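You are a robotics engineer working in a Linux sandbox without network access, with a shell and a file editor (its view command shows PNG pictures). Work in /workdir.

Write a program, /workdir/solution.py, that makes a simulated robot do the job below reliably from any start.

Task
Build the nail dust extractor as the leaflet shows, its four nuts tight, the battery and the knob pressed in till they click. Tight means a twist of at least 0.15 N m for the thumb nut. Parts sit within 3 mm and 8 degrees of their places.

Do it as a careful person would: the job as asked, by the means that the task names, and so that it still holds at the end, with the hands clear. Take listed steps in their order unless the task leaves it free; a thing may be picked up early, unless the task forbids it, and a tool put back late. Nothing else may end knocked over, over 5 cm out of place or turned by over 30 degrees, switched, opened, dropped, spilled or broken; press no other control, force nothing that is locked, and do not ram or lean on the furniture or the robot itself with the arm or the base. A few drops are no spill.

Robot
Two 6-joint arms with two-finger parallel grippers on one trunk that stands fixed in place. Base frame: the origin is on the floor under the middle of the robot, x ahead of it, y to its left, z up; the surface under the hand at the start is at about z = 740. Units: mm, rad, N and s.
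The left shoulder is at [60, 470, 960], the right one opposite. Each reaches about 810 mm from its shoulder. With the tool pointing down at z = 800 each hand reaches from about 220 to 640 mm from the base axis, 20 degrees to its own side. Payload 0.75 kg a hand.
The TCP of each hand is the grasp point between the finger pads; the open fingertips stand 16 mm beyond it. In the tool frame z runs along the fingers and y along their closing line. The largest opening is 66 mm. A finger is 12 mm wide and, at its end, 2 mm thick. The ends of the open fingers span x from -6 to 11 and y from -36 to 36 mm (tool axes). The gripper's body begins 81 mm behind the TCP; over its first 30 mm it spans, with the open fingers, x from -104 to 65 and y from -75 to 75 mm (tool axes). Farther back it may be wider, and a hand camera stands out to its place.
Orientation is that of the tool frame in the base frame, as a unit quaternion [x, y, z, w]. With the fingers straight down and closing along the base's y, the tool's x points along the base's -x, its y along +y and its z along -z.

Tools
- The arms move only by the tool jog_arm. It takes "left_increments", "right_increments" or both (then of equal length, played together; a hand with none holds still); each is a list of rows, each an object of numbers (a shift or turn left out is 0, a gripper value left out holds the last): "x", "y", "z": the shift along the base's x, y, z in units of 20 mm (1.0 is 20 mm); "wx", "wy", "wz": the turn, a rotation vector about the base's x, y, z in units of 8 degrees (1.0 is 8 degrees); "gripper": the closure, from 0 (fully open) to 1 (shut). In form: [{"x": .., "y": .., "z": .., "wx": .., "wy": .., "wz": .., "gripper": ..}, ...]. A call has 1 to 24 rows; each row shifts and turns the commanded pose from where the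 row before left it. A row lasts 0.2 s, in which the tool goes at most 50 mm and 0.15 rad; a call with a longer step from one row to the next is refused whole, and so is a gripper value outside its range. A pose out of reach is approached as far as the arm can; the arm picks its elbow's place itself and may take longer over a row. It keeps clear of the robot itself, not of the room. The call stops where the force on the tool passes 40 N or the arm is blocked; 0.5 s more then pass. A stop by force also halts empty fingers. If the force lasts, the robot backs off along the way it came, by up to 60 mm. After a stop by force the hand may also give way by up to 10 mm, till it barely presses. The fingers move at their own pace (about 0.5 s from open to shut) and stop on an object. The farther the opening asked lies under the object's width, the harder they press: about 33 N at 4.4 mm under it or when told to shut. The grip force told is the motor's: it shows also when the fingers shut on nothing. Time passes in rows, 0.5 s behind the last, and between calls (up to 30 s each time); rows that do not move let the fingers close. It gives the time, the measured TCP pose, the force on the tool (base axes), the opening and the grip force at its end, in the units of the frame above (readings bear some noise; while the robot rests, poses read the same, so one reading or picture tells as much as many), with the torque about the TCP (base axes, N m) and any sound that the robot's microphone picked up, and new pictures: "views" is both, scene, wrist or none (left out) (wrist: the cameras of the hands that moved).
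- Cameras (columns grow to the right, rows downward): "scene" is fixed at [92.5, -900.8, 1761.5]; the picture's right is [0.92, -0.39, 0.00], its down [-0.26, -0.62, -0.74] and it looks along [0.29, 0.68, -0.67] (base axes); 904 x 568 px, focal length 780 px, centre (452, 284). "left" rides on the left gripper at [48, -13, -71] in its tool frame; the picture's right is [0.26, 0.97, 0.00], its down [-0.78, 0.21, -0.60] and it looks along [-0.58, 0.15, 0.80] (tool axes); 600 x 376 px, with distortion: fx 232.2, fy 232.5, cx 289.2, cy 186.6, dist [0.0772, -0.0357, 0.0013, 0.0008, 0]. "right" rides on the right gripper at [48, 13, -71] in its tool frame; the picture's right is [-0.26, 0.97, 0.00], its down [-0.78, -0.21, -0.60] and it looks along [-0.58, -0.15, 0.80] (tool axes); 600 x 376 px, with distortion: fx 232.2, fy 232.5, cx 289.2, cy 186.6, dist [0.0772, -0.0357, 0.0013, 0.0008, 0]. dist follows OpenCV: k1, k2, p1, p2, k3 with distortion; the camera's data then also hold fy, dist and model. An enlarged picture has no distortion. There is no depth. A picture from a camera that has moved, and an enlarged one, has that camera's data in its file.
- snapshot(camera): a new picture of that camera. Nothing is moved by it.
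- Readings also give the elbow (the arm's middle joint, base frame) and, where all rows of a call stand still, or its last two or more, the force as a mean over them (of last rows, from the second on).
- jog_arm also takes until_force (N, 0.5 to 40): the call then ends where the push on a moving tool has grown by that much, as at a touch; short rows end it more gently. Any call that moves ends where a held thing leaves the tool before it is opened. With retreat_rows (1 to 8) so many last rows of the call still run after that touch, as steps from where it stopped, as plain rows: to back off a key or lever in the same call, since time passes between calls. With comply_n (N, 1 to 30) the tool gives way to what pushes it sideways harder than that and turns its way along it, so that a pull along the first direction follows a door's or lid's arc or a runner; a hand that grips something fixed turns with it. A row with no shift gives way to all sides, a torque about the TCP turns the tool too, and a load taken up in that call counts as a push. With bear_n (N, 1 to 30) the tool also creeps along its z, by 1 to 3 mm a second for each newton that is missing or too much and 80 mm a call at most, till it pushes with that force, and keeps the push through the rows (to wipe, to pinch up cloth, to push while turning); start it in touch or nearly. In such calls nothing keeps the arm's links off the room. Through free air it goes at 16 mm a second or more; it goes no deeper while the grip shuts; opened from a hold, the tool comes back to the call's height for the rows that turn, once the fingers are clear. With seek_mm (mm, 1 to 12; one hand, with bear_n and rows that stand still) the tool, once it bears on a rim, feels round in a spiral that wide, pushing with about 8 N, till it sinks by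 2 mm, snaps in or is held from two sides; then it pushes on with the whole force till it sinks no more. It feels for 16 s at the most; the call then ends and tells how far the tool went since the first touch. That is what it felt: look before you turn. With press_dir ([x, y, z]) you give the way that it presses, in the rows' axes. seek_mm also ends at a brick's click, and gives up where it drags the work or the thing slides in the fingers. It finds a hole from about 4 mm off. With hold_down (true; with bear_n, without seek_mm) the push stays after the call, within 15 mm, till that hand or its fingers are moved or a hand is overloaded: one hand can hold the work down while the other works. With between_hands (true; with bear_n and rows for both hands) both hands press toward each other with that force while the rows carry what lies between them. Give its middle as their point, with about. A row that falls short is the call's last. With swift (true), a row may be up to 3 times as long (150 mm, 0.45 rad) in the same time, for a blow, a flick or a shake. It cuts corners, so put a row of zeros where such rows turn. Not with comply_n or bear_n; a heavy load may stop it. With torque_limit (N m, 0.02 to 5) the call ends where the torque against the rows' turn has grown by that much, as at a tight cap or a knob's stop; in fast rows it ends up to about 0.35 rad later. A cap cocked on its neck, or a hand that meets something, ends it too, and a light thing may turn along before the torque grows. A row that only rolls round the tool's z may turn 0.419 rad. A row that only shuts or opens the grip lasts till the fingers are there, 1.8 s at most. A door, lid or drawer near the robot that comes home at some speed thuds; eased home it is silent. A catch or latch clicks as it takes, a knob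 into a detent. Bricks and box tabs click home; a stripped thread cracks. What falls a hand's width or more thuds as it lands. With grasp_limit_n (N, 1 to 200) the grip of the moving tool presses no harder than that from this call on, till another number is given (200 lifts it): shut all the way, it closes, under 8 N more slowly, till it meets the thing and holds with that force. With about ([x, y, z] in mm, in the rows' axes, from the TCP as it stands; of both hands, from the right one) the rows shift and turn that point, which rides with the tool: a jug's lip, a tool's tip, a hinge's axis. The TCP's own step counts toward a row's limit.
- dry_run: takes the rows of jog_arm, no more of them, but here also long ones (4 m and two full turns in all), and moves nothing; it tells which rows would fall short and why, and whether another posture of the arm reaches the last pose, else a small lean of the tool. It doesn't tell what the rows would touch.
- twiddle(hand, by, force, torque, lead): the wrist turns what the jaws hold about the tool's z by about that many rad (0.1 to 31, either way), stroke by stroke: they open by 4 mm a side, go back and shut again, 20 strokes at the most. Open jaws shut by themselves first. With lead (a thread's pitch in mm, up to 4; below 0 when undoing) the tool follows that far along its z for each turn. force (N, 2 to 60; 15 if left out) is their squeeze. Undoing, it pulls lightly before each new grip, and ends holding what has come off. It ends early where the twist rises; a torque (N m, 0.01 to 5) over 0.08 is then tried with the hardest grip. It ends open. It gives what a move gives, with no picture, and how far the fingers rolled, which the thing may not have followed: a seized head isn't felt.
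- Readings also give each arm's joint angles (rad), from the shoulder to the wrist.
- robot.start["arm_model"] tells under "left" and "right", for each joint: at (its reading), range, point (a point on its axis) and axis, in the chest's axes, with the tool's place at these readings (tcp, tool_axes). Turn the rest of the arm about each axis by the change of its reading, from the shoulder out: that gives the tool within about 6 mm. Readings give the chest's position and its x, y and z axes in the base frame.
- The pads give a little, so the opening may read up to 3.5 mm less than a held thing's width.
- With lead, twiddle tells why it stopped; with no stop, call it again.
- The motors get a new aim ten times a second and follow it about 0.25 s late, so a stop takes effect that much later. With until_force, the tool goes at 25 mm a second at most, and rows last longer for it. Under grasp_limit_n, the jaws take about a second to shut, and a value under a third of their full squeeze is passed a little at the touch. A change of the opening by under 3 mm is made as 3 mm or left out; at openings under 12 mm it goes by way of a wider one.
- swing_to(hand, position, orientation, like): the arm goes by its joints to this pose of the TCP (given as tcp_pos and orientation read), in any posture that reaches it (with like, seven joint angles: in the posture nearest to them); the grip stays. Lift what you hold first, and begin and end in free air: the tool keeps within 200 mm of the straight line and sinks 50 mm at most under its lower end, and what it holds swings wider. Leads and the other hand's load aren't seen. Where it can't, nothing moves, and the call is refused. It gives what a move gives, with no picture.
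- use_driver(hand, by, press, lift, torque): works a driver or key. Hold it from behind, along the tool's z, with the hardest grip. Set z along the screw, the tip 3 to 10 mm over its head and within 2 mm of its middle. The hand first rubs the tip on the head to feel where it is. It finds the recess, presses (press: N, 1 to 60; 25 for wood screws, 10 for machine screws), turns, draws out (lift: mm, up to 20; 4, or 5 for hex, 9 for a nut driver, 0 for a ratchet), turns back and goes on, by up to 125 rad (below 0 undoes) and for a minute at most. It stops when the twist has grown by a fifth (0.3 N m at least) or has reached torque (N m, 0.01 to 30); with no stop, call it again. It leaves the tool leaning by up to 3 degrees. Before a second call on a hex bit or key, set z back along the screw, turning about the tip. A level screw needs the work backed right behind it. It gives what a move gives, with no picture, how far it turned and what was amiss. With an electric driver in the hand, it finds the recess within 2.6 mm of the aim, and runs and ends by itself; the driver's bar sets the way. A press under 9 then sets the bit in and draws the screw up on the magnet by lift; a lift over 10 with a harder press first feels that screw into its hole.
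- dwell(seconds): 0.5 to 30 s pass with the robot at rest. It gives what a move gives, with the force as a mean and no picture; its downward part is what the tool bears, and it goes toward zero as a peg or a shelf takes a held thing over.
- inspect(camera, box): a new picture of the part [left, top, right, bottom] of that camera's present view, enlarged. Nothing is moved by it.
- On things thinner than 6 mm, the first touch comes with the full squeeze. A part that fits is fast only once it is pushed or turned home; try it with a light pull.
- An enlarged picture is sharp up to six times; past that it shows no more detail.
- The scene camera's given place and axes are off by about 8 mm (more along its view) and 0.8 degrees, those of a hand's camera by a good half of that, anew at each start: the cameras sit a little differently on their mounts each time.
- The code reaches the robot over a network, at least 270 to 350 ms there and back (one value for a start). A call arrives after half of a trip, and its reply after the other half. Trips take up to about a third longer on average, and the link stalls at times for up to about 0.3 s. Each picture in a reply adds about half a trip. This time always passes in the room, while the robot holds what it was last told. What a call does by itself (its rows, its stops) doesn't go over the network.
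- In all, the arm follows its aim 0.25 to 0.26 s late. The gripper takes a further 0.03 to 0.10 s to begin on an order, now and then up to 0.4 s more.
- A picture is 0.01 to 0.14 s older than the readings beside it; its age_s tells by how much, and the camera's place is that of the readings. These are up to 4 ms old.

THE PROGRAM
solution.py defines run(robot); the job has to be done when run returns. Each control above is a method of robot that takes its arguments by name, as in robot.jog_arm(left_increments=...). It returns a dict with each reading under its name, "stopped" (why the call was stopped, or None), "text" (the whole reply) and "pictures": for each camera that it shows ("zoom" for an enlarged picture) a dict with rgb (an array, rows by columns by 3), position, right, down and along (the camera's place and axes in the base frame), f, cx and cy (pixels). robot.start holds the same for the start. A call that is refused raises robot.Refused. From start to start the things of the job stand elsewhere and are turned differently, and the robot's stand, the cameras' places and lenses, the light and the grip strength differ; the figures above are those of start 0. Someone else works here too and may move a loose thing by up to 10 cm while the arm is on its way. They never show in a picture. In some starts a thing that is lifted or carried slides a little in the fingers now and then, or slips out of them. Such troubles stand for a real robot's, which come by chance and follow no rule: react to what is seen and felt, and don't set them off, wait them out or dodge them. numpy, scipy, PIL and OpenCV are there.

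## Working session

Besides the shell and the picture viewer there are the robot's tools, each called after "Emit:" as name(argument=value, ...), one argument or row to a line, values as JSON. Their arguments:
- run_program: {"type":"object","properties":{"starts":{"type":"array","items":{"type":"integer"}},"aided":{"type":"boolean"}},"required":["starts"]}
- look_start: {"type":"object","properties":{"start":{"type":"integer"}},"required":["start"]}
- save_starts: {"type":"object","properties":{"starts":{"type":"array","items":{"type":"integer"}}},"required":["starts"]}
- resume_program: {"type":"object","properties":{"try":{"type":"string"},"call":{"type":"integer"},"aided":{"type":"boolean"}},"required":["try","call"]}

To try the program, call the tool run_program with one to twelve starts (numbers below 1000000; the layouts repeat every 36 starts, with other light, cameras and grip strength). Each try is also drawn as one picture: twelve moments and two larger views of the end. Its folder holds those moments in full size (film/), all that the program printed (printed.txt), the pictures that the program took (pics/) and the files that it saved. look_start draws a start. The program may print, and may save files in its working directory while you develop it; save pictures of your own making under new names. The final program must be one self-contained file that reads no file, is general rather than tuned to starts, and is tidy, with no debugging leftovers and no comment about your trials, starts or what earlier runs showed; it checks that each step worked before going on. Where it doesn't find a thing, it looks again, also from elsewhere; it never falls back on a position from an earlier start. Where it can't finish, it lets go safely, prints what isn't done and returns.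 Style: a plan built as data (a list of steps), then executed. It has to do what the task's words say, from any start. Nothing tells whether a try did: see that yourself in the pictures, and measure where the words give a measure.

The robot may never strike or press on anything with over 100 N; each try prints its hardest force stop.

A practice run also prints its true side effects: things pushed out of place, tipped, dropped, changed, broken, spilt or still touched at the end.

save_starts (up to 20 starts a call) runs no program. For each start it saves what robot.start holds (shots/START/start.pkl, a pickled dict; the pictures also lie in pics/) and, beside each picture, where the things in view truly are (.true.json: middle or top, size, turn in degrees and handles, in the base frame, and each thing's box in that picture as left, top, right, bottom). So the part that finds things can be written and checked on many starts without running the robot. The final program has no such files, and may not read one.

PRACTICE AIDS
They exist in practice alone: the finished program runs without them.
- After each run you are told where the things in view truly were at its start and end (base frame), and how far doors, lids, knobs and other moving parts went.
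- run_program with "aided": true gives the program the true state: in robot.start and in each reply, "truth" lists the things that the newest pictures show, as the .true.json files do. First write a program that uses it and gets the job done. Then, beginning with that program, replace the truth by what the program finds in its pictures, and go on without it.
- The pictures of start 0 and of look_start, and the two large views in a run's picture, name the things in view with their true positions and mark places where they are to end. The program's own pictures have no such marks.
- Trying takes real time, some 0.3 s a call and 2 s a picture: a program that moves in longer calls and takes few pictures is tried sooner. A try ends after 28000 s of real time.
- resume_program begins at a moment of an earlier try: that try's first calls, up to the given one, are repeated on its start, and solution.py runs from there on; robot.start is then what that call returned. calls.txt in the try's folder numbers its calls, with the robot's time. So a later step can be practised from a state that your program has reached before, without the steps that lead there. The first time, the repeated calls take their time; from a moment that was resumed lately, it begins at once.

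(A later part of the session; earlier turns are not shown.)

```bash
cd /workdir && cat src/e_calibration.py src/f_bench.py src/g_survey.py
```

```text
# ---------------------------------------------------------------- calibration

class Calibration:
    """Finds each arm's joint offsets and camera mount from its views of things that lie flat and still."""
    ARM_DOUBT = np.r_[0.03, 0.03, 0.04, 0.06, 0.04, 0.05, [4.0] * 3, [0.005] * 3]

    def __init__(self, arms):
        self.arms = arms
        self.state = np.zeros(24)
        self.prior = self.state.copy()
        self.doubt = np.tile(self.ARM_DOUBT, 2)
        self.covariance = np.diag(self.doubt ** 2)
        self.marks, self.sightings = {}, []

    def add_mark(self, name, place):
        self.marks[name] = len(self.state)
        values = np.r_[place[:3, 3], yaw_of(place)]
        self.state, self.prior = np.r_[self.state, values], np.r_[self.prior, values]
        self.doubt = np.r_[self.doubt, 40, 40, 1.0, 0.2]
        self.solve(0)

    def mark(self, name, state=None):
        values = (self.state if state is None else state)[self.marks[name]:]
        return flat(values[:3], values[3])

    def seen_from(self, state, arm, angles, name):
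        """The pose of a mark in the camera's frame."""
        values = state[12 * self.arms.index(arm):]
        camera = arm.chain.forward(angles + values[:6]) @ arm.nominal_mount @ pose(values[6:9], spin(values[9:12]))
        return inverse(camera) @ self.mark(name, state)

    def miss(self, arm, angles, name, camera, place):
        """How far the model puts a mark from this place, and how that changes with the model."""
        def error(state):
            return twist_between(place, camera @ self.seen_from(state, arm, angles, name), place[:3, 3])
        now, slopes = error(self.state), np.zeros((6, len(self.state)))
        first = 12 * self.arms.index(arm)
        for i in [*range(first, first + 12), *range(self.marks[name], self.marks[name] + 4)]:
            slopes[:, i] = (error(self.state + 1e-5 * np.eye(len(self.state))[i]) - now) / 1e-5
        return now, slopes

    def expect(self, arm, view, name):
        """Where the view should show a mark, with the covariance of that."""
        place = self.mark(name)
        slopes = self.miss(arm, view.angles, name, view.pose, place)[1]
        return place, slopes @ self.covariance @ slopes.T + moved_spread(spread(1, 0.25), place[:3, 3] - view.eye)

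    def add(self, arm, view, name, fit):
        floor = moved_spread(spread(0.25, 0.06), fit.pose[:3, 3] - view.eye) + spread(0.15, 0.06)
        covariance = np.linalg.inv(fit.information + np.linalg.inv(spread(100, 30))) * 4 + floor
        self.sightings.append((arm, view.angles, name, view.pose, fit.pose, np.linalg.inv(covariance)))
        self.solve()

    def solve(self, rounds=3):
        self.misfits = []
        for i in range(rounds + 1):
            matrix, vector = np.diag(self.doubt ** -2.0), (self.prior - self.state) / self.doubt ** 2
            self.misfits = []
            for *sighting, weight in self.sightings:
                error, slopes = self.miss(*sighting)
                self.misfits.append(error @ weight @ error)
                weight = weight / (1 + (i > 0) * self.misfits[-1] / 20)
                matrix, vector = matrix + slopes.T @ weight @ slopes, vector - slopes.T @ weight @ error
            self.covariance = np.linalg.inv(matrix)
            if rounds:
                self.state = self.state + self.covariance @ vector
        for arm, values in zip(self.arms, self.state[:24].reshape(2, 12)):
            arm.offsets, arm.mount = values[:6].copy(), pose(values[6:9], spin(values[9:]))


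# ---------------------------------------------------------------- the bench

SIGHT = unit([-0.27, 0, 1])


class Bench:
    """Knows where things are, and moves the hands between them."""

    def __init__(self, robot):
        self.arms = [Arm(robot, "left"), Arm(robot, "right")]
        self.calibration = Calibration(self.arms)
        self.housing, self.middle, self.fixtures, self.mats = None, None, [], []
        self.things, self.away = [], []
        self.chance = np.random.default_rng(0)

    def lay_out(self, housing):
        """The housing stands in the middle of the work space; walls, shelves and the leaflet lie beyond that."""
        self.housing, self.middle = housing, carry(housing, (25, -26, 0))
        leaflet = Solid([(x, y, z) for x, z in ((185, 0), (450, 0), (450, 315)) for y in (-400, 350)])
        beyond = [leaflet, box((-400, 600), (600, 700), (0, 800)), box((100, 600), (-900, -615), (0, 800))]
        self.fixtures = [(solid, pose(self.middle)) for solid in beyond] + [(solid, housing) for solid in HOUSING.solids]

    def solids(self, but=()):
        bodies = self.mats + [(thing.kind.shape, thing.pose) for thing in self.things if thing not in but]
        return self.fixtures + [(solid, place) for shape, place in bodies for solid in shape.solids]

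    def room(self, points, but=(), enough=25.0, ground=TABLE):
        """How far each point is from the table and from all that stands on it, up to what is enough."""
        room = np.minimum(points[:, 2] - ground, enough)
        low, high = points.min(0) - enough, points.max(0) + enough
        for solid, place in self.solids(but):
            corners = carry(place, solid.corners)
            if (corners.min(0) < high).all() and (corners.max(0) > low).all():
                room = np.minimum(room, solid.distance(carry(inverse(place), points)))
        return room

    def support(self, spot, span):
        """The height at which a thing this wide lies with its middle over a spot."""
        for shape, place in self.mats:
            x, y, _ = carry(inverse(place), spot)
            if shape is MATS[1][0] and span > 140 and -5 < x < 115 and abs(y - 59) < 22:
                return TABLE + 16
            if abs(x) < 120 and abs(y) < 130:
                return TABLE + 8
        return TABLE

    def in_sight(self, eye, points, but=()):
        shown = np.ones(len(points), bool)
        for solid, place in self.solids(but):
            back = inverse(place)
            shown &= ~solid.hides(carry(back, points), carry(back, eye), 0)
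        return shown

    def way(self, arm, goal):
        """Postures that lead to a pose through free air, the lowest such way; None if there is none."""
        skin, but = arm.skin(), [arm.load]
        ends = np.array([self.room(carry(tool, skin), but).min() for tool in (arm.target, goal)])
        detours = ((0, 700), (860, 590), (900, 590), (950, 590), (900, 480), (980, 450))
        for margin, (level, reach) in itertools.product((22, 10), detours):
            over = [arm.posture(arm.lifted(tool, level, reach)) for tool in (arm.target, goal)] if level else []
            corners = [arm.aim, *over, arm.posture(goal)]
            if any(q is None for q in corners):
                continue
            postures = []
            for a, b in zip(corners, corners[1:]):
                steps = np.abs(b - a) / [0.06, 0.06, 0.11, 0.12, 0.12, 0.13] * (1.5 if arm.load else 1)
                shares = np.linspace(0, 1, int(np.ceil(steps.max() * 1.3)) + 1)[1:]
                postures += [a + (b - a) * (share - np.sin(2 * np.pi * share) / 15) for share in shares]
            tools = [arm.chain.forward(q + arm.offsets) for q in postures]
            gone = np.array([[np.linalg.norm(tool[:3, 3] - end[:3, 3]) for end in (arm.target, goal)] for tool in tools])
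            if all(self.room(carry(tool, skin), but).min() > min(margin, (ends - 3 + far * 0.2).min()) for tool, far in zip(tools, gone)):
                return postures
        return None

    def travel(self, arm, goal):
        """Takes a hand to a pose, with the other one out of the way."""
        for other in self.arms:
            if other is not arm:
                self.park(other)
        if arm in self.away:
            self.away.remove(arm)
        self.go(arm, goal)

    def go(self, arm, goal):
        postures = self.way(arm, goal)
        if postures is None:
            raise Trouble("there is no free way for the %s hand" % arm.side)
        arm.trim = np.zeros(6)
        arm.play(postures or [arm.aim])
        if arm.adrift or np.linalg.norm(arm.error[:3]) > 15:
            arm.anchor()

    def park(self, arm):
        if arm not in self.away:
            self.go(arm, hand_pose(arm.chain.shoulder * [0, 0.9, 0] + [320, 0, 1020]))
            self.away.append(arm)

    def aimed(self, arm, target, distance, yaw, lean, roll=0.0):
        """The tool pose that shows a target in the part of the picture that the fingers leave free."""
        tool = hand_pose((0, 0, 0), heading(target - arm.chain.shoulder) + yaw, lean) @ pose(axes=spin([roll, 0, 0]))
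        return shifted(tool, target - carry(tool, arm.nominal_mount[:3, 3] + distance * SIGHT))

    def is_free(self, arm, tool):
        return self.room(carry(tool, arm.skin()), [arm.load]).min() > 22

    def vantage(self, target, distance, unlike=(), but=(), arms=None):
        """An arm and a pose for it that show the target well, from another side than these eyes."""
        options = []
        for arm, yaw, lean in itertools.product(arms or self.arms, np.arange(-3, 4) * 0.5, np.arange(-3, 4) * 0.2):
            tool = self.aimed(arm, target, distance, yaw, lean)
            q, eye = arm.posture(tool), arm.camera(tool)[:3, 3]
            if q is not None:
                sight = unit(eye - target)
                apart = min([np.arccos(np.clip(sight @ unit(other - target), -1, 1)) for other in unlike], default=1)
                cost = (np.abs(q - arm.aim).max() + 1.5 * (arm in self.away) + 4 * abs(np.arccos(sight[2]) - 0.35)
                        + 15 * max(0, 0.55 - apart))
                options.append((cost, arm, tool, eye))
        around = target + 8 * compass(4)
        for _, arm, tool, eye in sorted(options, key=lambda option: option[0]):
            if self.in_sight(eye, around, but).all() and self.is_free(arm, tool) and self.way(arm, tool) is not None:
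                return arm, tool
        raise Trouble("no hand can look at %.0f, %.0f" % tuple(target[:2]))


# ---------------------------------------------------------------- finding the housing

HOUSING_CORNERS = np.array([(x, y, 60) for x in (-82, 132) for y in (-134, 82)])


def merit(fit):
    return fit.quality * min(1, fit.count / 300)


def find_housing(bench):
    """Looks over the table till the housing shows, and makes it the mark for the calibration."""
    arm = bench.arms[0]
    for place, lean in (((350, 100, 1040), 0), ((370, 200, 1060), 0.2), ((330, 30, 1060), 0.25), ((300, 150, 1080), 0.1)):
        bench.travel(arm, hand_pose(place, 0, lean))
        view = arm.look()
        guesses = search([view], HOUSING, grid([470, 80, TABLE], 130, 200, 8), np.radians(np.arange(-180, 180, 5.0)), 8)
        fit = max((Fit([view], HOUSING, guess, moved_spread(spread(9, 4), guess[:3, 3] - view.eye)
                       + spread([10, 10, 1], [0.1, 0.1, 4])) for _, guess in guesses), key=merit)
        if merit(fit) > 0.48:
            bench.calibration.add_mark("housing", flat([*fit.pose[:2, 3], TABLE], yaw_of(fit.pose)))
            bench.calibration.add(arm, view, "housing", fit)
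            bench.lay_out(bench.calibration.mark("housing"))
            return
    raise Trouble("the housing isn't to be seen")


def telling_poses(bench, arm, count):
    """Poses from which a view of the housing tells most about the arm."""
    calibration, options = bench.calibration, []
    target = carry(bench.housing, (20, -30, 50))
    for _ in range(2500):
        distance, *angles = bench.chance.uniform([200, -2, -0.4, -0.5], [420, 2, 0.8, 0.5])
        tool = bench.aimed(arm, target, distance, *angles)
        q = arm.posture(tool)
        if q is not None and abs(q[3]) < 1 and len(options) < 250 and bench.room(carry(tool, arm.skin()), enough=70).min() > 60:
            camera = arm.camera(tool)
            noise = moved_spread(spread(0.25, 0.06), target - camera[:3, 3]) + spread(distance ** 2 / 3e5, distance / 3000)
            options.append((tool, calibration.miss(arm, q, "housing", camera, bench.housing)[1], noise))
    doubt, chosen = calibration.covariance, []
    while options and len(chosen) < count:
        gains = [np.linalg.det(slopes @ doubt @ slopes.T + noise) / np.linalg.det(noise) for _, slopes, noise in options]
        tool, slopes, noise = options.pop(np.argmax(gains))
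        doubt = doubt - doubt @ slopes.T @ np.linalg.solve(slopes @ doubt @ slopes.T + noise, slopes @ doubt)
        chosen.append(arm.posture(tool))
    return chosen


def sight_housing(bench, arm):
    """Adds the present view of the housing to the calibration; tells whether that worked."""
    view = arm.look()
    guess, doubt = bench.calibration.expect(arm, view, "housing")
    twists = bench.chance.multivariate_normal(np.zeros(6), doubt, 25 if np.trace(doubt[:3, :3]) > 50 else 2)
    starts = [guess] + [nudged(guess, twist, guess[:3, 3]) for twist in twists]
    fit = max((Fit([view], HOUSING, guess, doubt, start=start) for start in starts), key=merit)
    fit = Fit([arm.zoom(carry(fit.pose, HOUSING_CORNERS), 12), view], HOUSING, guess, doubt * 25, Fit.FINE, fit.pose)
    if merit(fit) > 0.48:
        bench.calibration.add(arm, view, "housing", fit)
        bench.lay_out(bench.calibration.mark("housing"))
    return merit(fit) > 0.48


def calibrate(bench):
    for arm in bench.arms:
        arm.anchor()
    find_housing(bench)
    for arm in bench.arms:
        missing = 9
        for _ in range(3):
            postures = telling_poses(bench, arm, missing)
            while postures:
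                q = postures.pop(np.argmin([np.abs(q - arm.aim).max() for q in postures]))
                goal = arm.chain.forward(q + arm.offsets)
                if bench.way(arm, goal) is not None:
                    bench.travel(arm, goal)
                    missing -= sight_housing(bench, arm)
        if missing > 2:
            raise Trouble("the %s arm can't be calibrated" % arm.side)
        arm.slack = 1.5


# ---------------------------------------------------------------- finding the parts

def work_space(bench):
    """Spots all over the table where parts may lie."""
    spots = grid(bench.middle + [0, -20, 12], 200, 560, 20)
    return spots[bench.room(spots, bench.things, 11) > 10]


def sweep(bench, spots):
    """Views that between them show these spots, but for stray ones."""
    lens = {arm: View(arm.lens, None) for arm in bench.arms}
    least = len(spots) // 50
    while len(spots) > least:
        options = []
        for _ in range(600):
            arm = bench.arms[bench.chance.integers(2)]
            target = spots[bench.chance.integers(len(spots))]
            tool = bench.aimed(arm, target, *bench.chance.uniform([280, -1.6, -0.5], [340, 1.6, 0.45]))
            q, view = arm.posture(tool), lens[arm]
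            if q is not None:
                view.pose = arm.camera(tool)
                pixels, sights = view.project(spots), view.eye - spots
                shown = ((np.abs(pixels - [290, 56]) < [270, 46]).all(1) & (np.linalg.norm(sights, axis=1) < 430)
                         & (np.linalg.norm(sights[:, :2], axis=1) < 0.9 * sights[:, 2]))
                effort = 1.5 + np.abs(q - arm.aim).max() + 2 * (arm in bench.away)
                options.append((shown.sum() / effort, arm, tool, shown))
        for _, arm, tool, shown in sorted(options, key=lambda option: -option[0]):
            shown &= bench.in_sight(arm.camera(tool)[:3, 3], spots)
            if shown.any() and bench.is_free(arm, tool) and bench.way(arm, tool) is not None:
                break
        else:
            return
        bench.travel(arm, tool)
        spots = spots[~shown]
        yield arm.look()


def find_mats(bench, views):
    """The mats beside the housing, which the fingers mustn't land on."""
    for shape, offset in MATS:
        spot = bench.middle + offset
        near = [view.behind(bench.solids()) for view in
                sorted(views, key=lambda view: -view.shows(grid(spot, 150, 150, 30)).sum())[:8]]
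        guesses = search(near, shape, grid(spot, 80, 80, 6), np.radians(np.arange(-24, 25, 2.0)), 4, 3)
        fit = max((Fit(near, shape, guess, spread([6, 6, 1], [0.1, 0.1, 2]), Fit.WIDE) for _, guess in guesses),
                  key=lambda fit: fit.quality)
        if fit.quality > 0.3:
            yield shape, flat([*fit.pose[:2, 3], TABLE], yaw_of(fit.pose))
```

```bash
cd /workdir && cat src/h_finder.py src/i_planner.py
```

```text
def around(middle, half):
    return np.array([middle + half * np.array([x, y, 0]) for x in (-1, 1) for y in (-1, 1)])


def stride_of(views, kind, place):
    """The size in pixels of the smallest detail worth fitting."""
    scale = min(view.focal[0] / view.depth(place[:3, 3]) for view in views)
    return float(np.clip(scale * kind.shape.step / 3.5, 1, 2.5))


def evidence(fit, kind):
    """Grows with the length of the edges that the pictures bear out, and shrinks with that of the others."""
    return (fit.support - 0.45 * fit.count) * kind.shape.step


def refit(views, kind, guess, doubt, blurs=Fit.NEAR):
    return Fit(views, kind.shape, guess, doubt, blurs, stride=stride_of(views, kind, guess))


def rivals_at(view, spot, kinds, reach):
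    """The best fits near a spot of these kinds of parts, in the ways that they may lie, each with its kind."""
    rivals = []
    for kind in kinds:
        places = grid([*spot[:2], TABLE + 5], reach, reach, kind.shape.step * 1.5)
        doubt = spread([3, 3, 5], [1.5, 1.5, 8] if kind.radius < 15 else [6, 6, 8])
        for i, stance in enumerate(kind.stances):
            span = 2 * np.pi / (kind.turns if kind.turns and i in (0, 2) else 1)
            yaws = np.arange(0, span, 0.13 if kind.turns else 0.26) if kind.turns or i == 1 else np.zeros(1)
            fits = [refit([view], kind, guess, doubt, Fit.WIDE) for _, guess in search([view], kind.shape, places, yaws, 4, 3, stance)]
            rivals += [(fit, kind) for fit in sorted(fits, key=lambda fit: -evidence(fit, kind))[:2] if fit.quality > 0.38]
    return sorted(rivals, key=lambda rival: -evidence(*rival))[:8]


def settled(views, kind, guess):
    """The fit to several views; a level one, unless a tilted one is clearly better."""
    fit = refit(views, kind, guess, spread([4, 4, 6], 8), Fit.WIDE)
    middle, upright = carry(fit.pose, kind.middle), fit.pose[:3, np.abs(fit.pose[2, :3]).argmax()]
    if not kind.turns and abs(fit.pose[2, 2]) < 0.7:
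        level = flat(middle, heading(fit.pose[:3, 2])) @ pose(axes=kind.stances[1][:3, :3]) @ pose(-kind.middle)
    else:
        level = nudged(fit.pose, np.r_[0, 0, 0, np.cross(upright * np.sign(upright[2]), UP)], middle)
    level = refit(views, kind, level, spread(3, [0.05, 0.05, 5]))
    fit = level if level.support > 0.96 * fit.support else fit
    singles = [refit([view], kind, fit.pose, spread(0.4, 0.2), Fit.FINE) for view in views]
    fit.support, fit.count = sum(single.support for single in singles), sum(single.count for single in singles)
    return fit


def verdict(views, rivals):
    """The rival that the views bear out best. A part is taken to stand upright unless they clearly tell otherwise."""
    def weight(rival):
        return evidence(*rival) * (1.0 if is_upright(rival[0].pose) else 0.85)
    return max(((settled(views, kind, fit.pose), kind) for fit, kind in rivals), key=weight)


class Finder:
    """Finds the parts on the table."""
    GOOD = 0.52

    def __init__(self, bench):
        self.bench = bench

    def missing(self, kind):
        return KIT[kind] - sum(thing.kind is kind for thing in self.bench.things)

    def unexplained(self, eye, spots):
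        bench = self.bench
        inside = (np.abs(spots - bench.middle - [0, -20, 0])[:, :2] < [230, 600]).all(1)
        return inside & bench.in_sight(eye, spots) & (bench.room(spots, enough=5) > 3)

    def colour_clues(self, views, colour):
        clues = []
        for view in views:
            for name, pixel, area in view.patches():
                spot = view.on_level(pixel, TABLE + 12)
                if name == colour and PATCH_AREAS[name][0] < area < PATCH_AREAS[name][1]:
                    clues.append((area * min(1, (380 / np.linalg.norm(spot - view.eye)) ** 6), view.eye, spot[0]))
        spots, weights = np.reshape([clue[2] for clue in clues], (-1, 3)), np.array([clue[0] for clue in clues])
        for _, eye, spot in clues:
            near = np.linalg.norm(spots - spot, axis=1) < 0.4 * np.sqrt(PATCH_AREAS[colour][1])
            yield weights[near].sum(), eye, weights[near] @ spots[near] / weights[near].sum()

    def edge_clues(self, views, kind):
        for view in views:
            spots = grid(self.bench.middle + [0, -20, 10], 200, 560, 9)
            spots = spots[view.shows(spots) & (np.linalg.norm(spots - view.eye, axis=1) < 400)]
            spots = spots[self.bench.room(spots + 5 * UP, enough=15) > 14] if len(spots) else spots
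            if len(spots):
                score, place = search([view], kind.shape, spots, np.radians(np.arange(0, 180, 10)), 1, 3)[0]
                yield score, view.eye, place[:3, 3]

    def examine(self, spot, kinds):
        """Looks at a spot from two sides; gives the part of these kinds that lies there, if any."""
        radius = max(kind.radius for kind in kinds)
        first, arm = self.close_up(spot, radius, 18 + 0.45 * radius)
        rivals = rivals_at(first, spot, kinds, 10 + 0.45 * radius)
        if not rivals:
            return None
        fit, kind = rivals[0]
        second, _ = self.close_up(carry(fit.pose, kind.middle), kind.radius, 22, [first.eye], [arm])
        fit, kind = verdict([first, second], rivals)
        return Thing(kind, fit.pose, fit.covariance) if fit.quality > self.GOOD else None

    def close_up(self, spot, radius, margin, unlike=(), arms=None, but=()):
        arm, tool = self.bench.vantage(spot, 165 + 1.9 * radius, unlike, but, arms)
        self.bench.travel(arm, tool)
        return arm.zoom(around(spot, radius + margin)), arm

    def gather(self, views):
        """Follows up what these views show of the missing parts."""
        for kind in KIT:
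            if not self.missing(kind):
                continue
            clues = self.colour_clues(views, kind.colour) if kind.colour else self.edge_clues(views, kind)
            tried = []
            for _, eye, spot in sorted(clues, key=lambda clue: -clue[0]):
                fresh = all(np.linalg.norm(spot - other) > 8 + 0.4 * kind.radius for other in tried)
                if self.missing(kind) and len(tried) < KIT[kind] + 6 and fresh and self.unexplained(eye, spot[None])[0]:
                    tried.append(spot)
                    self.follow_up(spot, kind)

    def follow_up(self, spot, kind):
        kinds = [other for other in KIT if other is kind or kind.colour and other.colour == kind.colour and self.missing(other)]
        try:
            thing = self.examine(spot, kinds)
        except Stopped:
            raise
        except Trouble:
            return
        if thing and self.bench.room(thing.middle[None]).min() > 2:
            self.bench.things.append(thing)

    def survey(self, near=None):
        """Searches till all the parts are known, first near a place if one is given."""
        for attempt in range(4):
            if not any(self.missing(kind) for kind in KIT):
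                return
            spots = work_space(self.bench)
            if near is not None and attempt == 0:
                spots = spots[np.linalg.norm((spots - near)[:, :2], axis=1) < 140]
            views = list(sweep(self.bench, spots))
            self.gather(views)
            if near is None and not self.bench.mats:
                self.bench.mats = list(find_mats(self.bench, views))


# ---------------------------------------------------------------- grips

LEANS = np.radians(np.arange(-40, 51, 5))
TURN_STEP = 0.13


def pinch(yaw, lean, middle, tip):
    """The tool pose in which the pads cross the upright through the origin at one height, with their tips at another."""
    tool = hand_pose((0, 0, 0), yaw, lean)
    return shifted(tool, middle * UP - carry(tool, FINGERTIP - UP * (middle - tip) / np.cos(lean)))


def upright_grip(kind, yaw, lean):
    tip = kind.lowest + 5 * abs(np.sin(lean))
    return pinch(yaw, lean, max(tip + 1.5, (kind.lowest + kind.highest) / 2), tip)


def toppled_grip(height, yaw, lean):
    return pinch(yaw, lean, height / 2, max(height / 2 - 3.5 * np.cos(lean), 1.2 + 5 * abs(np.sin(lean))))


def grips_of(kind, place):
    """The tool poses in a part's frame by which it can be taken as it lies, and the widths that they hold."""
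    axis = np.abs(place[2, :3]).argmax()
    up = np.eye(3)[axis] * np.sign(place[2, axis])
    along = np.eye(3)[2 if axis == 0 else 0]
    axes = np.column_stack([along, np.cross(up, along), up])
    extent = np.abs(axes.T) @ kind.size
    foot = pose(kind.middle - up * extent[2] / 2, axes)
    if kind.handle and axis == 2:
        sides = [(yaw, kind.width) for yaw in np.arange(24) * np.pi / 12]
    else:
        sides = [(i * np.pi / 2, extent[1 - i % 2]) for i in range(4) if extent[1 - i % 2] < 50 and (kind.turns or i % 2 == 0)]
    if is_upright(place) and not kind.handle:
        sides = [(0, kind.width), (np.pi, kind.width)]
    grips = [foot @ (upright_grip(kind, yaw, lean) if is_upright(place) else toppled_grip(extent[2], yaw, lean))
             for (yaw, _), lean in itertools.product(sides, LEANS)]
    return np.array(grips), np.repeat([width for _, width in sides], len(LEANS))


def stances_near(kind, place):
    """The stances that one carry can give a part that lies so, and that don't take it farther from upright."""
    tilt = tilt_of(place)
    return [stance for stance in kind.stances if tilt - 2.2 < tilt_of(stance) < min(tilt + 0.7, 2.2)]


def strain(arm, tools, rise):
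    """How awkward each of these tool poses is for an arm; infinite where it plainly can't take them."""
    wrists = tools[..., :3, 3] - arm.chain.LINKS[5, 2] * tools[..., :3, 2] - arm.chain.shoulder
    stretch = np.maximum(np.linalg.norm(wrists, axis=-1), np.linalg.norm(wrists + rise * UP, axis=-1))
    lean = np.arccos(np.clip(-tools[..., 2, 2], -1, 1))
    outwards = -(tools[..., :2, 0] * wrists[..., :2]).sum(-1) / np.linalg.norm(wrists[..., :2], axis=-1)
    cost = 2.5 * lean ** 2 + 0.8 * lean + 0.25 * (1 - outwards) + (np.maximum(stretch - 560, 0) / 45) ** 2
    return np.where((stretch < 600) & (lean < 0.96) & (np.abs(tools[..., 2, 1]) < 0.35), cost, np.inf)


class Carry:
    """One way to take a part somewhere: the arm, the grip, the width held, the opening before it, and the goal."""

    def __init__(self, thing, arm, grip, width, opening, goal, cost):
        self.thing, self.arm, self.grip, self.width, self.opening = thing, arm, grip, width, opening
        self.goal, self.cost, self.last = goal, cost, True


class Planner:
    """Chooses arms, grips, and places to put a part down on its way."""
    REGRIP = 1.5

    def __init__(self, bench, shunned=()):
        """shunned: tool poses at which a grip has failed."""
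        self.bench, self.shunned = bench, shunned
        self.known = {}

    def fits(self, arm, tool, gap, rise, but):
        """Whether the hand can come straight down to a pose from so far above it."""
        key = (arm.side, gap, rise, tool.round(2).tobytes())
            self.known[key] = all(arm.posture(raised(tool, height)) is not None for height in (0, rise, -12))
            if self.known[key]:
                skin = hand_skin(gap)
                points, need = carry(tool, skin), np.clip(0.07 * (16 - skin[:, 2]) - 3, -3, 8)
                self.known[key] = (points[:, 2] - TABLE > need + 8 * (skin[:, 2] < -20)).all() and all(
                    (self.bench.room(points + height * UP, but, 12, -100) > np.maximum(need + 2, 1.0)).all()
                    for height in (0, 8, 20, 40))

    def efforts(self, takes, puts, rise):
        """The cost for each arm of each pair of tool poses."""
        costs = np.array([0.6 * strain(arm, takes, 40) + strain(arm, puts, rise) + 0.1 * (arm in self.bench.away)
                          for arm in self.bench.arms])
        for tool in self.shunned:
            near = np.linalg.norm(takes[..., :3, 3] - tool[:3, 3], axis=-1) < 30
            costs += 1.5 * near * (takes[..., :3, 1] @ tool[:3, 1]) ** 4
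        return costs

    def direct(self, thing, place, goals, rise, play):
        """The easiest carry from a place to one of the goals, where the fingers open by play; None if there is none."""
        grips, widths = grips_of(thing.kind, place)
        takes, puts = place @ grips, np.array(goals)[:, None] @ grips
        costs = self.efforts(takes, puts, rise)
        for index in np.argsort(costs, axis=None)[:np.isfinite(costs).sum()]:
            a, goal, grip = np.unravel_index(index, costs.shape)
            arm, width = self.bench.arms[a], widths[grip]
            opening = next((width + more for more in (13, 7) if self.fits(arm, takes[grip], width + more, 40, [thing])), None)
            if opening and self.fits(arm, puts[goal, grip], width + play, rise, [thing]):
                return Carry(thing, arm, grips[grip], width, opening, goals[goal], costs[a, goal, grip])
        return None

    def resting_places(self, thing, stance):
        """For each free spot, the poses in which a part can lie there in this stance."""
        bench, half = self.bench, np.abs(stance[:3, :3]) @ thing.kind.size / 2
        floor = grid([*bench.middle[:2], TABLE], 320, 480, 4)
        free = [(bench.room(floor + level * UP, [thing], 8) > 5.5) & (floor[:, 0] > bench.middle[0] - 180) for level in (6, 14, 22, 30)]
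        outline = np.array(list(itertools.product(*(np.linspace(-h, h, int(h / 3) + 2) for h in half[:2]), [0])))
        for spot in grid([*bench.middle[:2], 0], 175, 350, 25):
            spot[2] = bench.support(spot, 2 * half[:2].min())
            level, places = int(spot[2] - TABLE) // 8, []
            for yaw in np.arange(24) * np.pi / 12:
                x, y, _ = np.rint((carry(flat(spot, yaw), outline) - floor[0]) / 4).astype(int).T
                if free[level][161 * y + x].all() and free[level + 1][161 * y + x].all():
                    places.append(flat(spot, yaw) @ stance)
            if places:
                yield np.array(places)

    def route(self, thing, goals, rise, play):
        """The first carry of the easiest way to one of the goals, with at most one stop; None if there is none."""
        kind, best = thing.kind, self.direct(thing, thing.pose, goals, rise, play)
        if best and best.cost < self.REGRIP + 0.8:
            return best
        stops, grips = [], grips_of(kind, thing.pose)[0]
        for stance in stances_near(kind, thing.pose):
            next_grips = grips_of(kind, stance)[0]
            puts = np.array(goals)[:, None] @ next_grips
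            ends = np.array([strain(arm, puts, rise).min(0) for arm in self.bench.arms])
            for places in self.resting_places(thing, stance):
                there = self.efforts(thing.pose @ grips, places[:, None] @ grips, 40).min((0, 2))
                onwards = np.array([0.6 * strain(arm, places[:, None] @ next_grips, 40) for arm in self.bench.arms])
                costs = self.REGRIP + 0.6 * there + (onwards + ends[:, None]).min((0, 2))
                stops += [(costs[i], places[i]) for i in np.argsort(costs)[:2]]
        for bound, place in sorted(stops, key=lambda stop: stop[0])[:60]:
            if bound + 0.2 > (best.cost if best else 50):
                break
            first = self.direct(thing, thing.pose, [raised(place, 2 * (tilt_of(place @ inverse(thing.pose)) > 1))], 40, 6)
            second = first and self.direct(thing, place, goals, rise, play)
            if second and (not best or self.REGRIP + 0.6 * first.cost + second.cost < best.cost):
                best, first.last, first.cost = first, False, self.REGRIP + 0.6 * first.cost + second.cost
        return best

    def next_carry(self, things, goals, rise, play):
        """What to do first to get one of these like parts to one of the goals."""
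        def cost_of(how):
            return how.cost if how else np.inf
        things = sorted(things, key=lambda thing: cost_of(self.direct(thing, thing.pose, goals, rise, play)))
        for thing in things:
            how = self.route(thing, goals, rise, play)
            if not how and not is_upright(thing.pose):
                spots = sorted(self.resting_places(thing, np.eye(4)), key=lambda places: abs(places[0, 1, 3] - self.bench.middle[1]))
                how = self.route(thing, [raised(place, 2) for places in spots[:40:4] for place in places[::2]], 40, 6)
                if how:
                    how.last = False
            if how:
                return how
        raise Trouble("no hand can get the %s to its place" % things[0].kind.name)

    def stroke(self, nut):
        """The arm that best turns a nut, and its grips on the nut along one clockwise stroke."""
        options, centre = [], pose(nut.pose[:3, 3])
        for arm, lean in itertools.product(self.bench.arms, LEANS[LEANS >= 0]):
            outwards = heading(nut.middle - arm.chain.shoulder)
            grips = [raised(upright_grip(NUT, outwards, lean), 1.5)]
            while len(grips) < 24 and all(np.isfinite(strain(arm, centre @ grip, 12)) and self.fits(arm, centre @ grip, 36, 12, [nut])
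                                          for grip in (grips[0], grips[-1])):
                grips = [flat((0, 0, 0), TURN_STEP) @ grips[0], *grips, flat((0, 0, 0), -TURN_STEP) @ grips[-1]]
            options.append((len(grips) * TURN_STEP - 2.5 * lean, arm, grips[1:-1]))
        _, arm, grips = max(options, key=lambda option: option[0])
        if len(grips) < 5:
            raise Trouble("no hand can turn the nut")
        return arm, grips

    def poke(self, thing):
        """The arm that best presses on a part, and its pose with the shut fingertips on the part's top."""
        options, top = [], carry(thing.pose, 2 * thing.kind.middle)
        for arm, lean in itertools.product(self.bench.arms, LEANS[LEANS >= 0]):
            tool = hand_pose((0, 0, 0), heading(top - arm.chain.shoulder), lean)
            tool = shifted(tool, top - carry(tool, FINGERTIP + [4 * (lean > 0.1), 0, 0]))
            if self.fits(arm, tool, 0, 30, [thing]):
                options.append((float(strain(arm, tool, 30)), arm, tool))
        if not options:
            raise Trouble("no hand can press on the %s" % thing.kind.name)
        return min(options, key=lambda option: option[0])[1:]
```

```bash
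cd /workdir && cat src/j_worker.py src/k_builder.py; cat dev/harness.py dev/x_log.py dev/x_full.py dev/x_t9.py dev/off.py dev/build.py
```

```text
# ---------------------------------------------------------------- handling

class Lost(Trouble):
    """A part that isn't where it was, on the table or in the hand."""

    def __init__(self, thing, why):
        super().__init__("the %s %s" % (thing.kind.name, why))
        self.thing = thing


def close_view(arm, kind, place, margin):
    return arm.zoom(carry(place, kind.middle + (kind.corners - kind.middle) * (1 + margin / kind.radius)), 2)


class Worker:
    """Takes parts up and puts them down."""

    def __init__(self, robot):
        self.bench = Bench(robot)
        self.finder = Finder(self.bench)
        self.shunned = []

    @property
    def planner(self):
        return Planner(self.bench, self.shunned)

    def check_place(self, arm, thing):
        """Makes sure from above that a part still lies where it did, and tells its place more exactly."""
        view = close_view(arm, thing.kind, thing.pose, 10)
        tilt = 0.3 if thing.kind.radius < 15 else 1
        fit = refit([view], thing.kind, thing.pose, spread([2, 2, 0.8], [tilt, tilt, 2]), Fit.WIDE)
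        if fit.quality < 0.5:
            raise Lost(thing, "has moved")
        thing.pose = fit.pose

    def check_load(self, arm):
        """Makes sure that a part is still in the hand, and tells how it sits there."""
        thing, kind = arm.load, arm.load.kind
        thing.pose = arm.tool @ arm.grip
        if arm.gap < arm.width - 5:
            arm.load = None
            raise Lost(thing, "has left the hand")
        view = close_view(arm, kind, thing.pose, 8)
        view.tinted = kind is not SPACER
        fit = refit([view], kind, view.tool @ arm.grip, spread([1.2, 1.2, 0.7], 1.5))
        arm.grip = inverse(view.tool) @ fit.pose

    def take(self, how):
        arm, thing, kind = how.arm, how.thing, how.thing.kind
        arm.open_to(how.opening)
        self.bench.travel(arm, raised(thing.pose @ how.grip, 40))
        self.check_place(arm, thing)
        self.shunned.append(thing.pose @ how.grip)
        arm.descend(thing.pose @ how.grip, 1.0)
        arm.open_to(0, grasp_limit_n=kind.squeeze)
        offset = (inverse(arm.tool) @ thing.pose @ how.grip)[:3, 3]
        if not -5 < arm.gap - how.width < 2.5:
            arm.open_to(how.opening)
            raise Lost(thing, "isn't between the fingers")
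        arm.load, arm.grip, arm.width = thing, shifted(inverse(how.grip), offset * [1, 0, 1]), how.width
        arm.rise(40)
        self.check_load(arm)
        self.shunned.pop()

    def let_go(self, arm, rise, play=6):
        arm.relieve()
        arm.load.pose = arm.tool @ arm.grip
        arm.open_to(arm.width + play)
        arm.load = None
        arm.rise(rise)

    def set_down(self, arm, place):
        """Puts what a hand holds down by touch."""
        self.bench.travel(arm, raised(place @ inverse(arm.grip), 40))
        self.check_load(arm)
        tool = place @ inverse(arm.grip)
        arm.descend(raised(tool, 5), 1.5)
        arm.sink(tool[2, 3] - 6, 1.5, 3)
        self.let_go(arm, 40)

    def fetch(self, kind, goal, rise, play):
        """Gets a part into a hand that can take it to the goal."""
        for _ in range(4):
            things = [thing for thing in self.bench.things if thing.kind is kind and not thing.seated]
            if not things:
                raise Trouble("no %s is to be seen" % kind.name)
            how = self.planner.next_carry(things, kind.alike(goal), rise, play)
            self.take(how)
            if how.last:
                return how
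            self.set_down(how.arm, how.goal)
        raise Trouble("the %s doesn't get within reach" % kind.name)

    def among_parts(self, view, but=None):
        """The view with the fitted parts and the hand's load known to stand in its way."""
        things = [thing for thing in self.bench.things if thing.seated and thing is not but]
        view = view.behind((solid, thing.pose) for thing in things for solid in thing.kind.shape.solids)
        view.covers += view.load
        return view

    def housing_from(self, arm):
        """The housing's pose as it shows from here."""
        return Fit([self.among_parts(arm.look())], HOUSING, self.bench.housing, spread([1.5, 1.5, 0.5], [0.1, 0.1, 0.4]), Fit.FINE).pose


# ---------------------------------------------------------------- the job

class Step:
    """One line of the plan: what to do with which kind of part, and where its seat is in the housing's frame.

    mouth: the height at which the part meets its guides. low: the height at which it is let go, if not in its seat.
    rests: the height at which it then stays, if not in its seat. play: by how much the fingers open to let it go.
    """

    def __init__(self, action, kind, place, yaw=0.0, mouth=POST_TOP, low=None, rests=None, play=6):
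        self.action, self.kind, self.seat = action, kind, flat(place, yaw)
        self.mouth, self.play = mouth, play
        self.low, self.rests = low or place[2], rests or place[2]

    def at(self, height):
        return raised(self.seat, height - self.seat[2, 3])

    def __str__(self):
        return "%s the %s at %.0f, %.0f" % (self.action, self.kind.name, *self.seat[:2, 3])


SHAFT, POCKET = (-42, -108, 48), (59.5, -108, 21.5)
NUT_SEAT, THREAD_TOP, PITCH = 78.4, 83.4, 0.8
PLAN = [
    *[Step("fit", DAMPER, (x, y, FLOOR), low=79) for x, y in POSTS],
    Step("fit", FAN, (0, 0, 18.5)),
    *[Step("fit", SPACER, (x, y, 43.5), low=79) for x, y in POSTS],
    Step("fit", FRAME, (0, 0, 53.5)),
    *[Step("fit", CASSETTE, (0, y, 55.5), mouth=65.5) for y in (26.7, -26.7)],
    Step("fit", GRILLE, (0, 0, 76.5)),
    *[step for x, y in POSTS for step in (Step("fit", NUT, (x, y, NUT_SEAT), low=THREAD_TOP, rests=THREAD_TOP),
                                          Step("tighten", NUT, (x, y, NUT_SEAT)))],
    Step("fit", KNOB, SHAFT, mouth=56, low=50, rests=50),
    Step("press", KNOB, SHAFT),
    Step("fit", BATTERY, POCKET, mouth=DECK, low=37.5, rests=37.5, play=4),
    Step("press", BATTERY, POCKET),
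    Step("fit", REST, (105, 0, WALL_TOP), yaw=np.pi / 2, mouth=87),
]


class Builder(Worker):
    """Does the steps of the plan."""
    TRIES = 4

    def prepare(self):
        calibrate(self.bench)
        self.finder.survey()

    def do(self, step):
        for tries_left in reversed(range(self.TRIES)):
            try:
                return getattr(self, step.action)(step)
            except Trouble as trouble:
                print("%s: %s" % (step, trouble))
                if not tries_left:
                    raise
                self.clear_hands()
                if isinstance(trouble, Lost):
                    self.bench.things.remove(trouble.thing)
                    self.finder.survey(trouble.thing.middle)

    def clear_hands(self):
        for arm in self.bench.arms:
            if arm not in self.bench.away:
                arm.rise(40)

    def part_at(self, step):
        seat = (self.bench.housing @ step.seat)[:3, 3]
        return min((thing for thing in self.bench.things if thing.kind is step.kind and thing.seated),
                   key=lambda thing: np.linalg.norm(thing.pose[:3, 3] - seat))

    def fit(self, step):
        rise = max(step.mouth + 22, POST_TOP + 15) - step.low
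        how = self.fetch(step.kind, self.bench.housing @ step.at(step.low), rise, step.play)
        arm, thing, goal = how.arm, how.thing, inverse(self.bench.housing) @ how.goal
        for miss in [np.zeros(3), np.zeros(3), *compass(4)]:
            self.bench.travel(arm, raised(self.bench.housing @ goal @ inverse(arm.grip), rise))
            self.check_load(arm)
            if self.insert(arm, shifted(self.housing_from(arm) @ goal, miss) @ inverse(arm.grip), step.mouth - step.low):
                break
            arm.rise(rise)
        else:
            raise Trouble("the %s doesn't go in" % step.kind.name)
        self.let_go(arm, rise, step.play)
        thing.pose = raised(self.bench.housing @ goal, step.rests - step.low)
        self.confirm(arm, thing)
        thing.seated = True

    def insert(self, arm, tool, depth):
        """Lowers a part into its guides, which begin so far above the pose; tells whether it got there."""
        level = tool[2, 3]
        arm.descend(raised(tool, depth + 2.5), 0.6)
        if arm.sink(level + max(0, depth - 6), 2.5, 6):
            arm.sink(level - 2, 4, 6)
        return arm.tool[2, 3] < level + 2.5

    def confirm(self, arm, thing):
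        """Makes sure that a part shows in its place."""
        view = self.among_parts(close_view(arm, thing.kind, thing.pose, 8), thing).behind(self.bench.fixtures)
        view.tinted = thing.kind not in (SPACER, KNOB)
        fit = refit([view], thing.kind, thing.pose, spread([1, 1, 2], 1), Fit.WIDE)
        return fit

    def tighten(self, step):
        nut = self.part_at(step)
        arm, grips = self.planner.stroke(nut)
        arm.open_to(36)
        self.bench.travel(arm, raised(pose(nut.pose[:3, 3]) @ grips[0], 12))
        turned, looked, firm = 0.0, -np.inf, 0
        while firm < 2:
            if turned > looked + 6:
                nut.pose, looked = pose(self.confirm(arm, nut).pose[:3, 3]), turned
            if turned > 70:
                raise Trouble("the nut doesn't get tight")
            gone, tight = self.turn(arm, nut, grips, turned > 28)
            turned, firm = turned + gone, (firm + 1) * tight
        arm.rise(30)

    def turn(self, arm, nut, grips, carefully):
        """One stroke, from above the nut and back there; tells how far it went and whether the nut was tight."""
        tools = [raised(nut.pose @ grip, -i * TURN_STEP * PITCH / (2 * np.pi)) for i, grip in enumerate(grips)]
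        arm.slide(tools[0], 2.5)
        arm.correct(0.6)
        if np.linalg.norm(arm.error[:3]) > 2.5:
            arm.play([arm.aim])
        arm.open_to(0, grasp_limit_n=40 if carefully else NUT.squeeze)
        if abs(arm.gap - 21) > 2.5:
            raise Trouble("the nut isn't between the fingers")
        done, twists, tight = 1, [], False
        while done < len(tools) and not tight:
            piece = tools[done:done + 2 if carefully else None]
            arm.follow(piece)
            done += len(piece)
            twists.append(arm.twist)
            tight = carefully and (twists[-1] > 0.33 or sum(twists[-3:]) > 0.65)
        arm.open_to(36)
        nut.pose = raised(nut.pose, tools[done - 1][2, 3] - tools[0][2, 3])
        arm.follow([raised(tool, 5) for tool in tools[done - 1::-1]])
        return (done - 1) * TURN_STEP, tight

    def press(self, step):
        thing = self.part_at(step)
        arm, tool = self.planner.poke(thing)
        arm.open_to(0, grasp_limit_n=10)
        self.bench.travel(arm, raised(tool, 30))
        arm.descend(raised(tool, 5))
        arm.clicked, force = False, 6
        arm.sink((self.bench.housing @ step.seat)[2, 3] - thing.pose[2, 3] + tool[2, 3] - 3, 1.5, 3)
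        while not arm.clicked and force < 36:
            level = arm.tool[2, 3]
            arm.bear(force)
            force += 2.5 * (level - arm.tool[2, 3] < 0.7)
        arm.bear(0)
        arm.rise(30)
        if not arm.clicked:
            raise Trouble("the %s doesn't click" % step.kind.name)
        thing.pose = raised(thing.pose, (self.bench.housing @ step.seat)[2, 3] - thing.pose[2, 3])

    def finish(self):
        self.clear_hands()
        for arm in self.bench.arms:
            self.bench.park(arm)


def run(robot):
    builder, steps = Builder(robot), list(PLAN)
    try:
        builder.prepare()
        while steps:
            builder.do(steps[0])
            steps.pop(0)
    except (Trouble, robot.Refused) as trouble:
        print("Not done, as %s:" % trouble, "; ".join(map(str, steps)))
    builder.finish()
import pickle,time,os,traceback
np.set_printoptions(suppress=True,precision=1,linewidth=220)
LOG=open('log.txt','w')
def log(*a): print(*a,file=LOG,flush=True)
DEG=np.array([1,1,1,57.3,57.3,57.3])
def keep(v,gap=66): return dict(rgb=v.rgb,pose=v.pose,f=v.focal,c=v.centre,lens=v.lens,tool=v.tool,gap=gap)
class Proxy:
    def __init__(s,r): s._r=r; s.start=r.start; s.Refused=getattr(r,'Refused',None); s.n=0; s.last=r.start
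    def __getattr__(s,name):
        f=getattr(s._r,name)
        def call(**k):
            s.n+=1; r=f(**k); s.last=r
            if r.get('stopped'): log('   STOP',s.n,name,r['stopped'])
            odd=[l for l in r['text'].split('\n') if l and not l.startswith(('left','right','time','chest'))]
            if odd and name not in('snapshot','inspect'): log('   TEXT',s.n,odd)
            return r
        return call
def plain(o,memo):
    if isinstance(o,Proxy): return ('@robot',)
    if isinstance(o,Kind): return ('@kind',o.name)
    if isinstance(o,(list,tuple)): return type(o)(plain(x,memo) for x in o)
    if isinstance(o,dict): return {k:plain(x,memo) for k,x in o.items()}
    if isinstance(o,Shape): return ('@mat',[m[0] for m in MATS].index(o))
    if type(o).__name__ in globals() and hasattr(o,'__dict__'):
        if id(o) in memo: return ('@ref',id(o))
        memo[id(o)]=o; return ('@obj',id(o),type(o).__name__,plain(o.__dict__,memo))
    return o
def unplain(o,memo,robot):
    if isinstance(o,tuple) and o and isinstance(o[0],str) and o[0][:1]=='@':
        if o[0]=='@robot': return robot
        if o[0]=='@kind': return [k for k in KIT if k.name==o[1]][0]
        if o[0]=='@mat': return MATS[o[1]][0]
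        if o[0]=='@ref': return memo[o[1]]
        x=object.__new__(globals()[o[2]]); memo[o[1]]=x; x.__dict__.update(unplain(o[3],memo,robot)); return x
    if isinstance(o,(list,tuple)): return type(o)(unplain(x,memo,robot) for x in o)
    if isinstance(o,dict): return {k:unplain(x,memo,robot) for k,x in o.items()}
    return o
def checkpoint(P,w,tag):
    pickle.dump((P.n,plain(w,{})),open(f'ck_{tag}.pkl','wb')); log(f'CK {tag} call {P.n} t {max(a.reply["time"] for a in w.bench.arms)}')
def restore(P,path):
    P.n,d=pickle.load(open(path,'rb')); return unplain(d,{},P)
def overlay(v,shape,P,name,text=''):
    im=v.rgb[...,::-1].copy()
    for p in edge_pixels(v,shape,P)[1]: cv2.circle(im,(int(p[0]*16),int(p[1]*16)),12,(0,0,255),-1,cv2.LINE_AA,4)
    cv2.putText(im,text,(3,14),0,.5,(0,255,255),1); cv2.imwrite(name+'.jpg',im)

def run(robot):
    global PX
    PX=Proxy(robot)
    try: main(PX)
    except Exception: log(traceback.format_exc()); print(traceback.format_exc()[-300:])
    pickle.dump(REC,open('rec.pkl','wb'))
def peek(arm,pts,shapes=(),name='p'):
    v=arm.zoom(pts); im=v.rgb[...,::-1].copy()
    for shape,P in shapes:
        for p in edge_pixels(v,shape,P)[1]: cv2.circle(im,(int(p[0]*16),int(p[1]*16)),12,(0,0,255),-1,cv2.LINE_AA,4)
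    cv2.imwrite('f_%04d%s.jpg'%(PX.n,name),im); return v
_refit=refit; TRACE=[0]; REC=[]
def refit(views,kind,guess,doubt,blurs=Fit.NEAR):
    f=_refit(views,kind,guess,doubt,blurs)
    if TRACE[0]:
        log('   fit',kind.name,'q%.2f'%f.quality,f.count,twist_between(guess,f.pose,guess[:3,3])*DEG); overlay(views[0],kind.shape,f.pose,'f_%04d'%PX.n,kind.name)
    return f
_play=Arm.play
def play(self,*a,**k):
    _play(self,*a,**k)
    REC.append((self.side,self.chain.solve(self.command),self.angles,np.r_[self.reading('ft_force'),self.reading('ft_torque')],self.way.copy(),self.aim))
    if TRACE[0]>1: log('     ',PX.n,'z%.1f'%self.target[2,3],'err',self.error*DEG,'F',np.array(self.reading('ft_force')),'gap',self.gap)
Arm.play=play
def wrap(cls,name,before=None,after=None):
    f=getattr(cls,name)
    def g(self,*a,**k):
        if before: before(self,*a,**k)
        r=f(self,*a,**k)
        if after: after(self,r,*a,**k)
        return r
    setattr(cls,name,g)
def lean_of(T): return np.degrees(np.arccos(-T[2,2].clip(-1,1)))
wrap(Worker,'take',lambda s,how: log(' TAKE',how.thing.kind.name,how.thing.pose[:3,3],'tilt %.0f'%np.degrees(tilt_of(how.thing.pose)),how.arm.side,'lean %.0f->%.0f'%(lean_of(how.thing.pose@how.grip),lean_of(how.goal@how.grip)),'cost %.1f'%how.cost,how.last or how.goal[:3,3],'call',PX.n),
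     lambda s,r,how: log('   gap',how.arm.gap,how.arm.reading('grasp_force')))
wrap(Worker,'housing_from',None,lambda s,r,arm: log('   housing',twist_between(s.bench.housing,r,(arm.tool)[:3,3])*DEG))
wrap(Builder,'insert',None,lambda s,r,arm,tool,depth: log('   insert',r,'over %.1f'%(arm.tool[2,3]-tool[2,3]),'err',arm.error*DEG,'push %.1f'%arm.push,'call',PX.n))
wrap(Planner,'stroke',None,lambda s,r,nut: log(' STROKE',r[0].side,len(r[1]),'lean %.0f'%lean_of(r[1][0]),'D %.0f'%np.linalg.norm((nut.middle-r[0].chain.shoulder)[:2])))
wrap(Planner,'poke',None,lambda s,r,th: log(' POKE',r[0].side,'lean %.0f'%lean_of(r[1])))
wrap(Arm,'bear',None,lambda s,r,f: log('   bear',f,'err',s.error*DEG,'z %.1f'%s.tool[2,3],'F',np.array(s.reading('ft_force'))))
TW=[]
_tw=Arm.twist
def _twist(s):
    t=_tw.fget(s); TW.append((t,s.error)); return t
Arm.twist=property(_twist)
def _turned(s,r,arm,nut,grips,c):
    log('   turn',PX.n,'%.1f'%r[0],r[1],'tw',[int(100*t) for t,_ in TW],'maxerr',np.abs([e[:3] for _,e in TW]).max(0),'end',TW[-1][1][:3]); TW.clear()
wrap(Builder,'turn',None,_turned)
def do_steps(P,w,steps):
    for i in steps:
        log('STEP',i,PLAN[i],'call',P.n,'real %.0f'%(time.time()-T0)); w.do(PLAN[i]); checkpoint(P,w,'%02d'%(i+1))
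T0=time.time()
def upgrade(w):
    w.__class__=Builder; w.__dict__.setdefault('shunned',[])
    for a in w.bench.arms: a.__dict__.setdefault('adrift',False); a.__dict__.setdefault('clicked',False)
    return w
def main(P):
    w=Builder(P); w.prepare(); checkpoint(P,w,'00'); TRACE[0]=1
    log('housing',w.bench.housing[:3,3],np.degrees(yaw_of(w.bench.housing)),'mats',len(w.bench.mats),'things',len(w.bench.things))
    do_steps(P,w,range(len(PLAN))); w.finish(); print('DONE')
def main(P):
    global LEANS
    w=upgrade(restore(P,'/workdir/runs/020_start15/ck_grille.pkl')); TRACE[0]=1
    for t in w.bench.things:
        if t.kind is BATTERY: t.pose=raised(t.pose,-2)
    L=LEANS
    for k,lean in enumerate((35,20,0,40)):
        do_steps(P,w,[13+2*k]); LEANS=np.radians([lean]); do_steps(P,w,[14+2*k]); LEANS=L
    do_steps(P,w,[21]); LEANS=np.radians([25]); do_steps(P,w,[22]); LEANS=L
    do_steps(P,w,[23]); LEANS=np.radians([25]); do_steps(P,w,[24]); LEANS=L
    do_steps(P,w,[25]); w.finish()
import os; os.chdir('/workdir/out')
exec(open('/workdir/dev/ld.py').read())
exec(open('/workdir/dev/harness.py').read())
class _R: start=None
PX=Proxy(_R())
def ck(run,tag): return restore(PX,f'/workdir/runs/{run}/ck_{tag}.pkl')
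import json
def pic(path):
    d=json.load(open(path+'.json')); d['rgb']=cv2.imread(path+'.png')[...,::-1].copy(); return d
import sys,glob
s=''.join(open(f).read() for f in sorted(glob.glob('/workdir/src/*.py')))
for f in sys.argv[1:]: s+='\n\n'+open(f'/workdir/dev/{f}.py').read()
compile(s,'solution.py','exec'); open('/workdir/solution.py','w').write(s)
```

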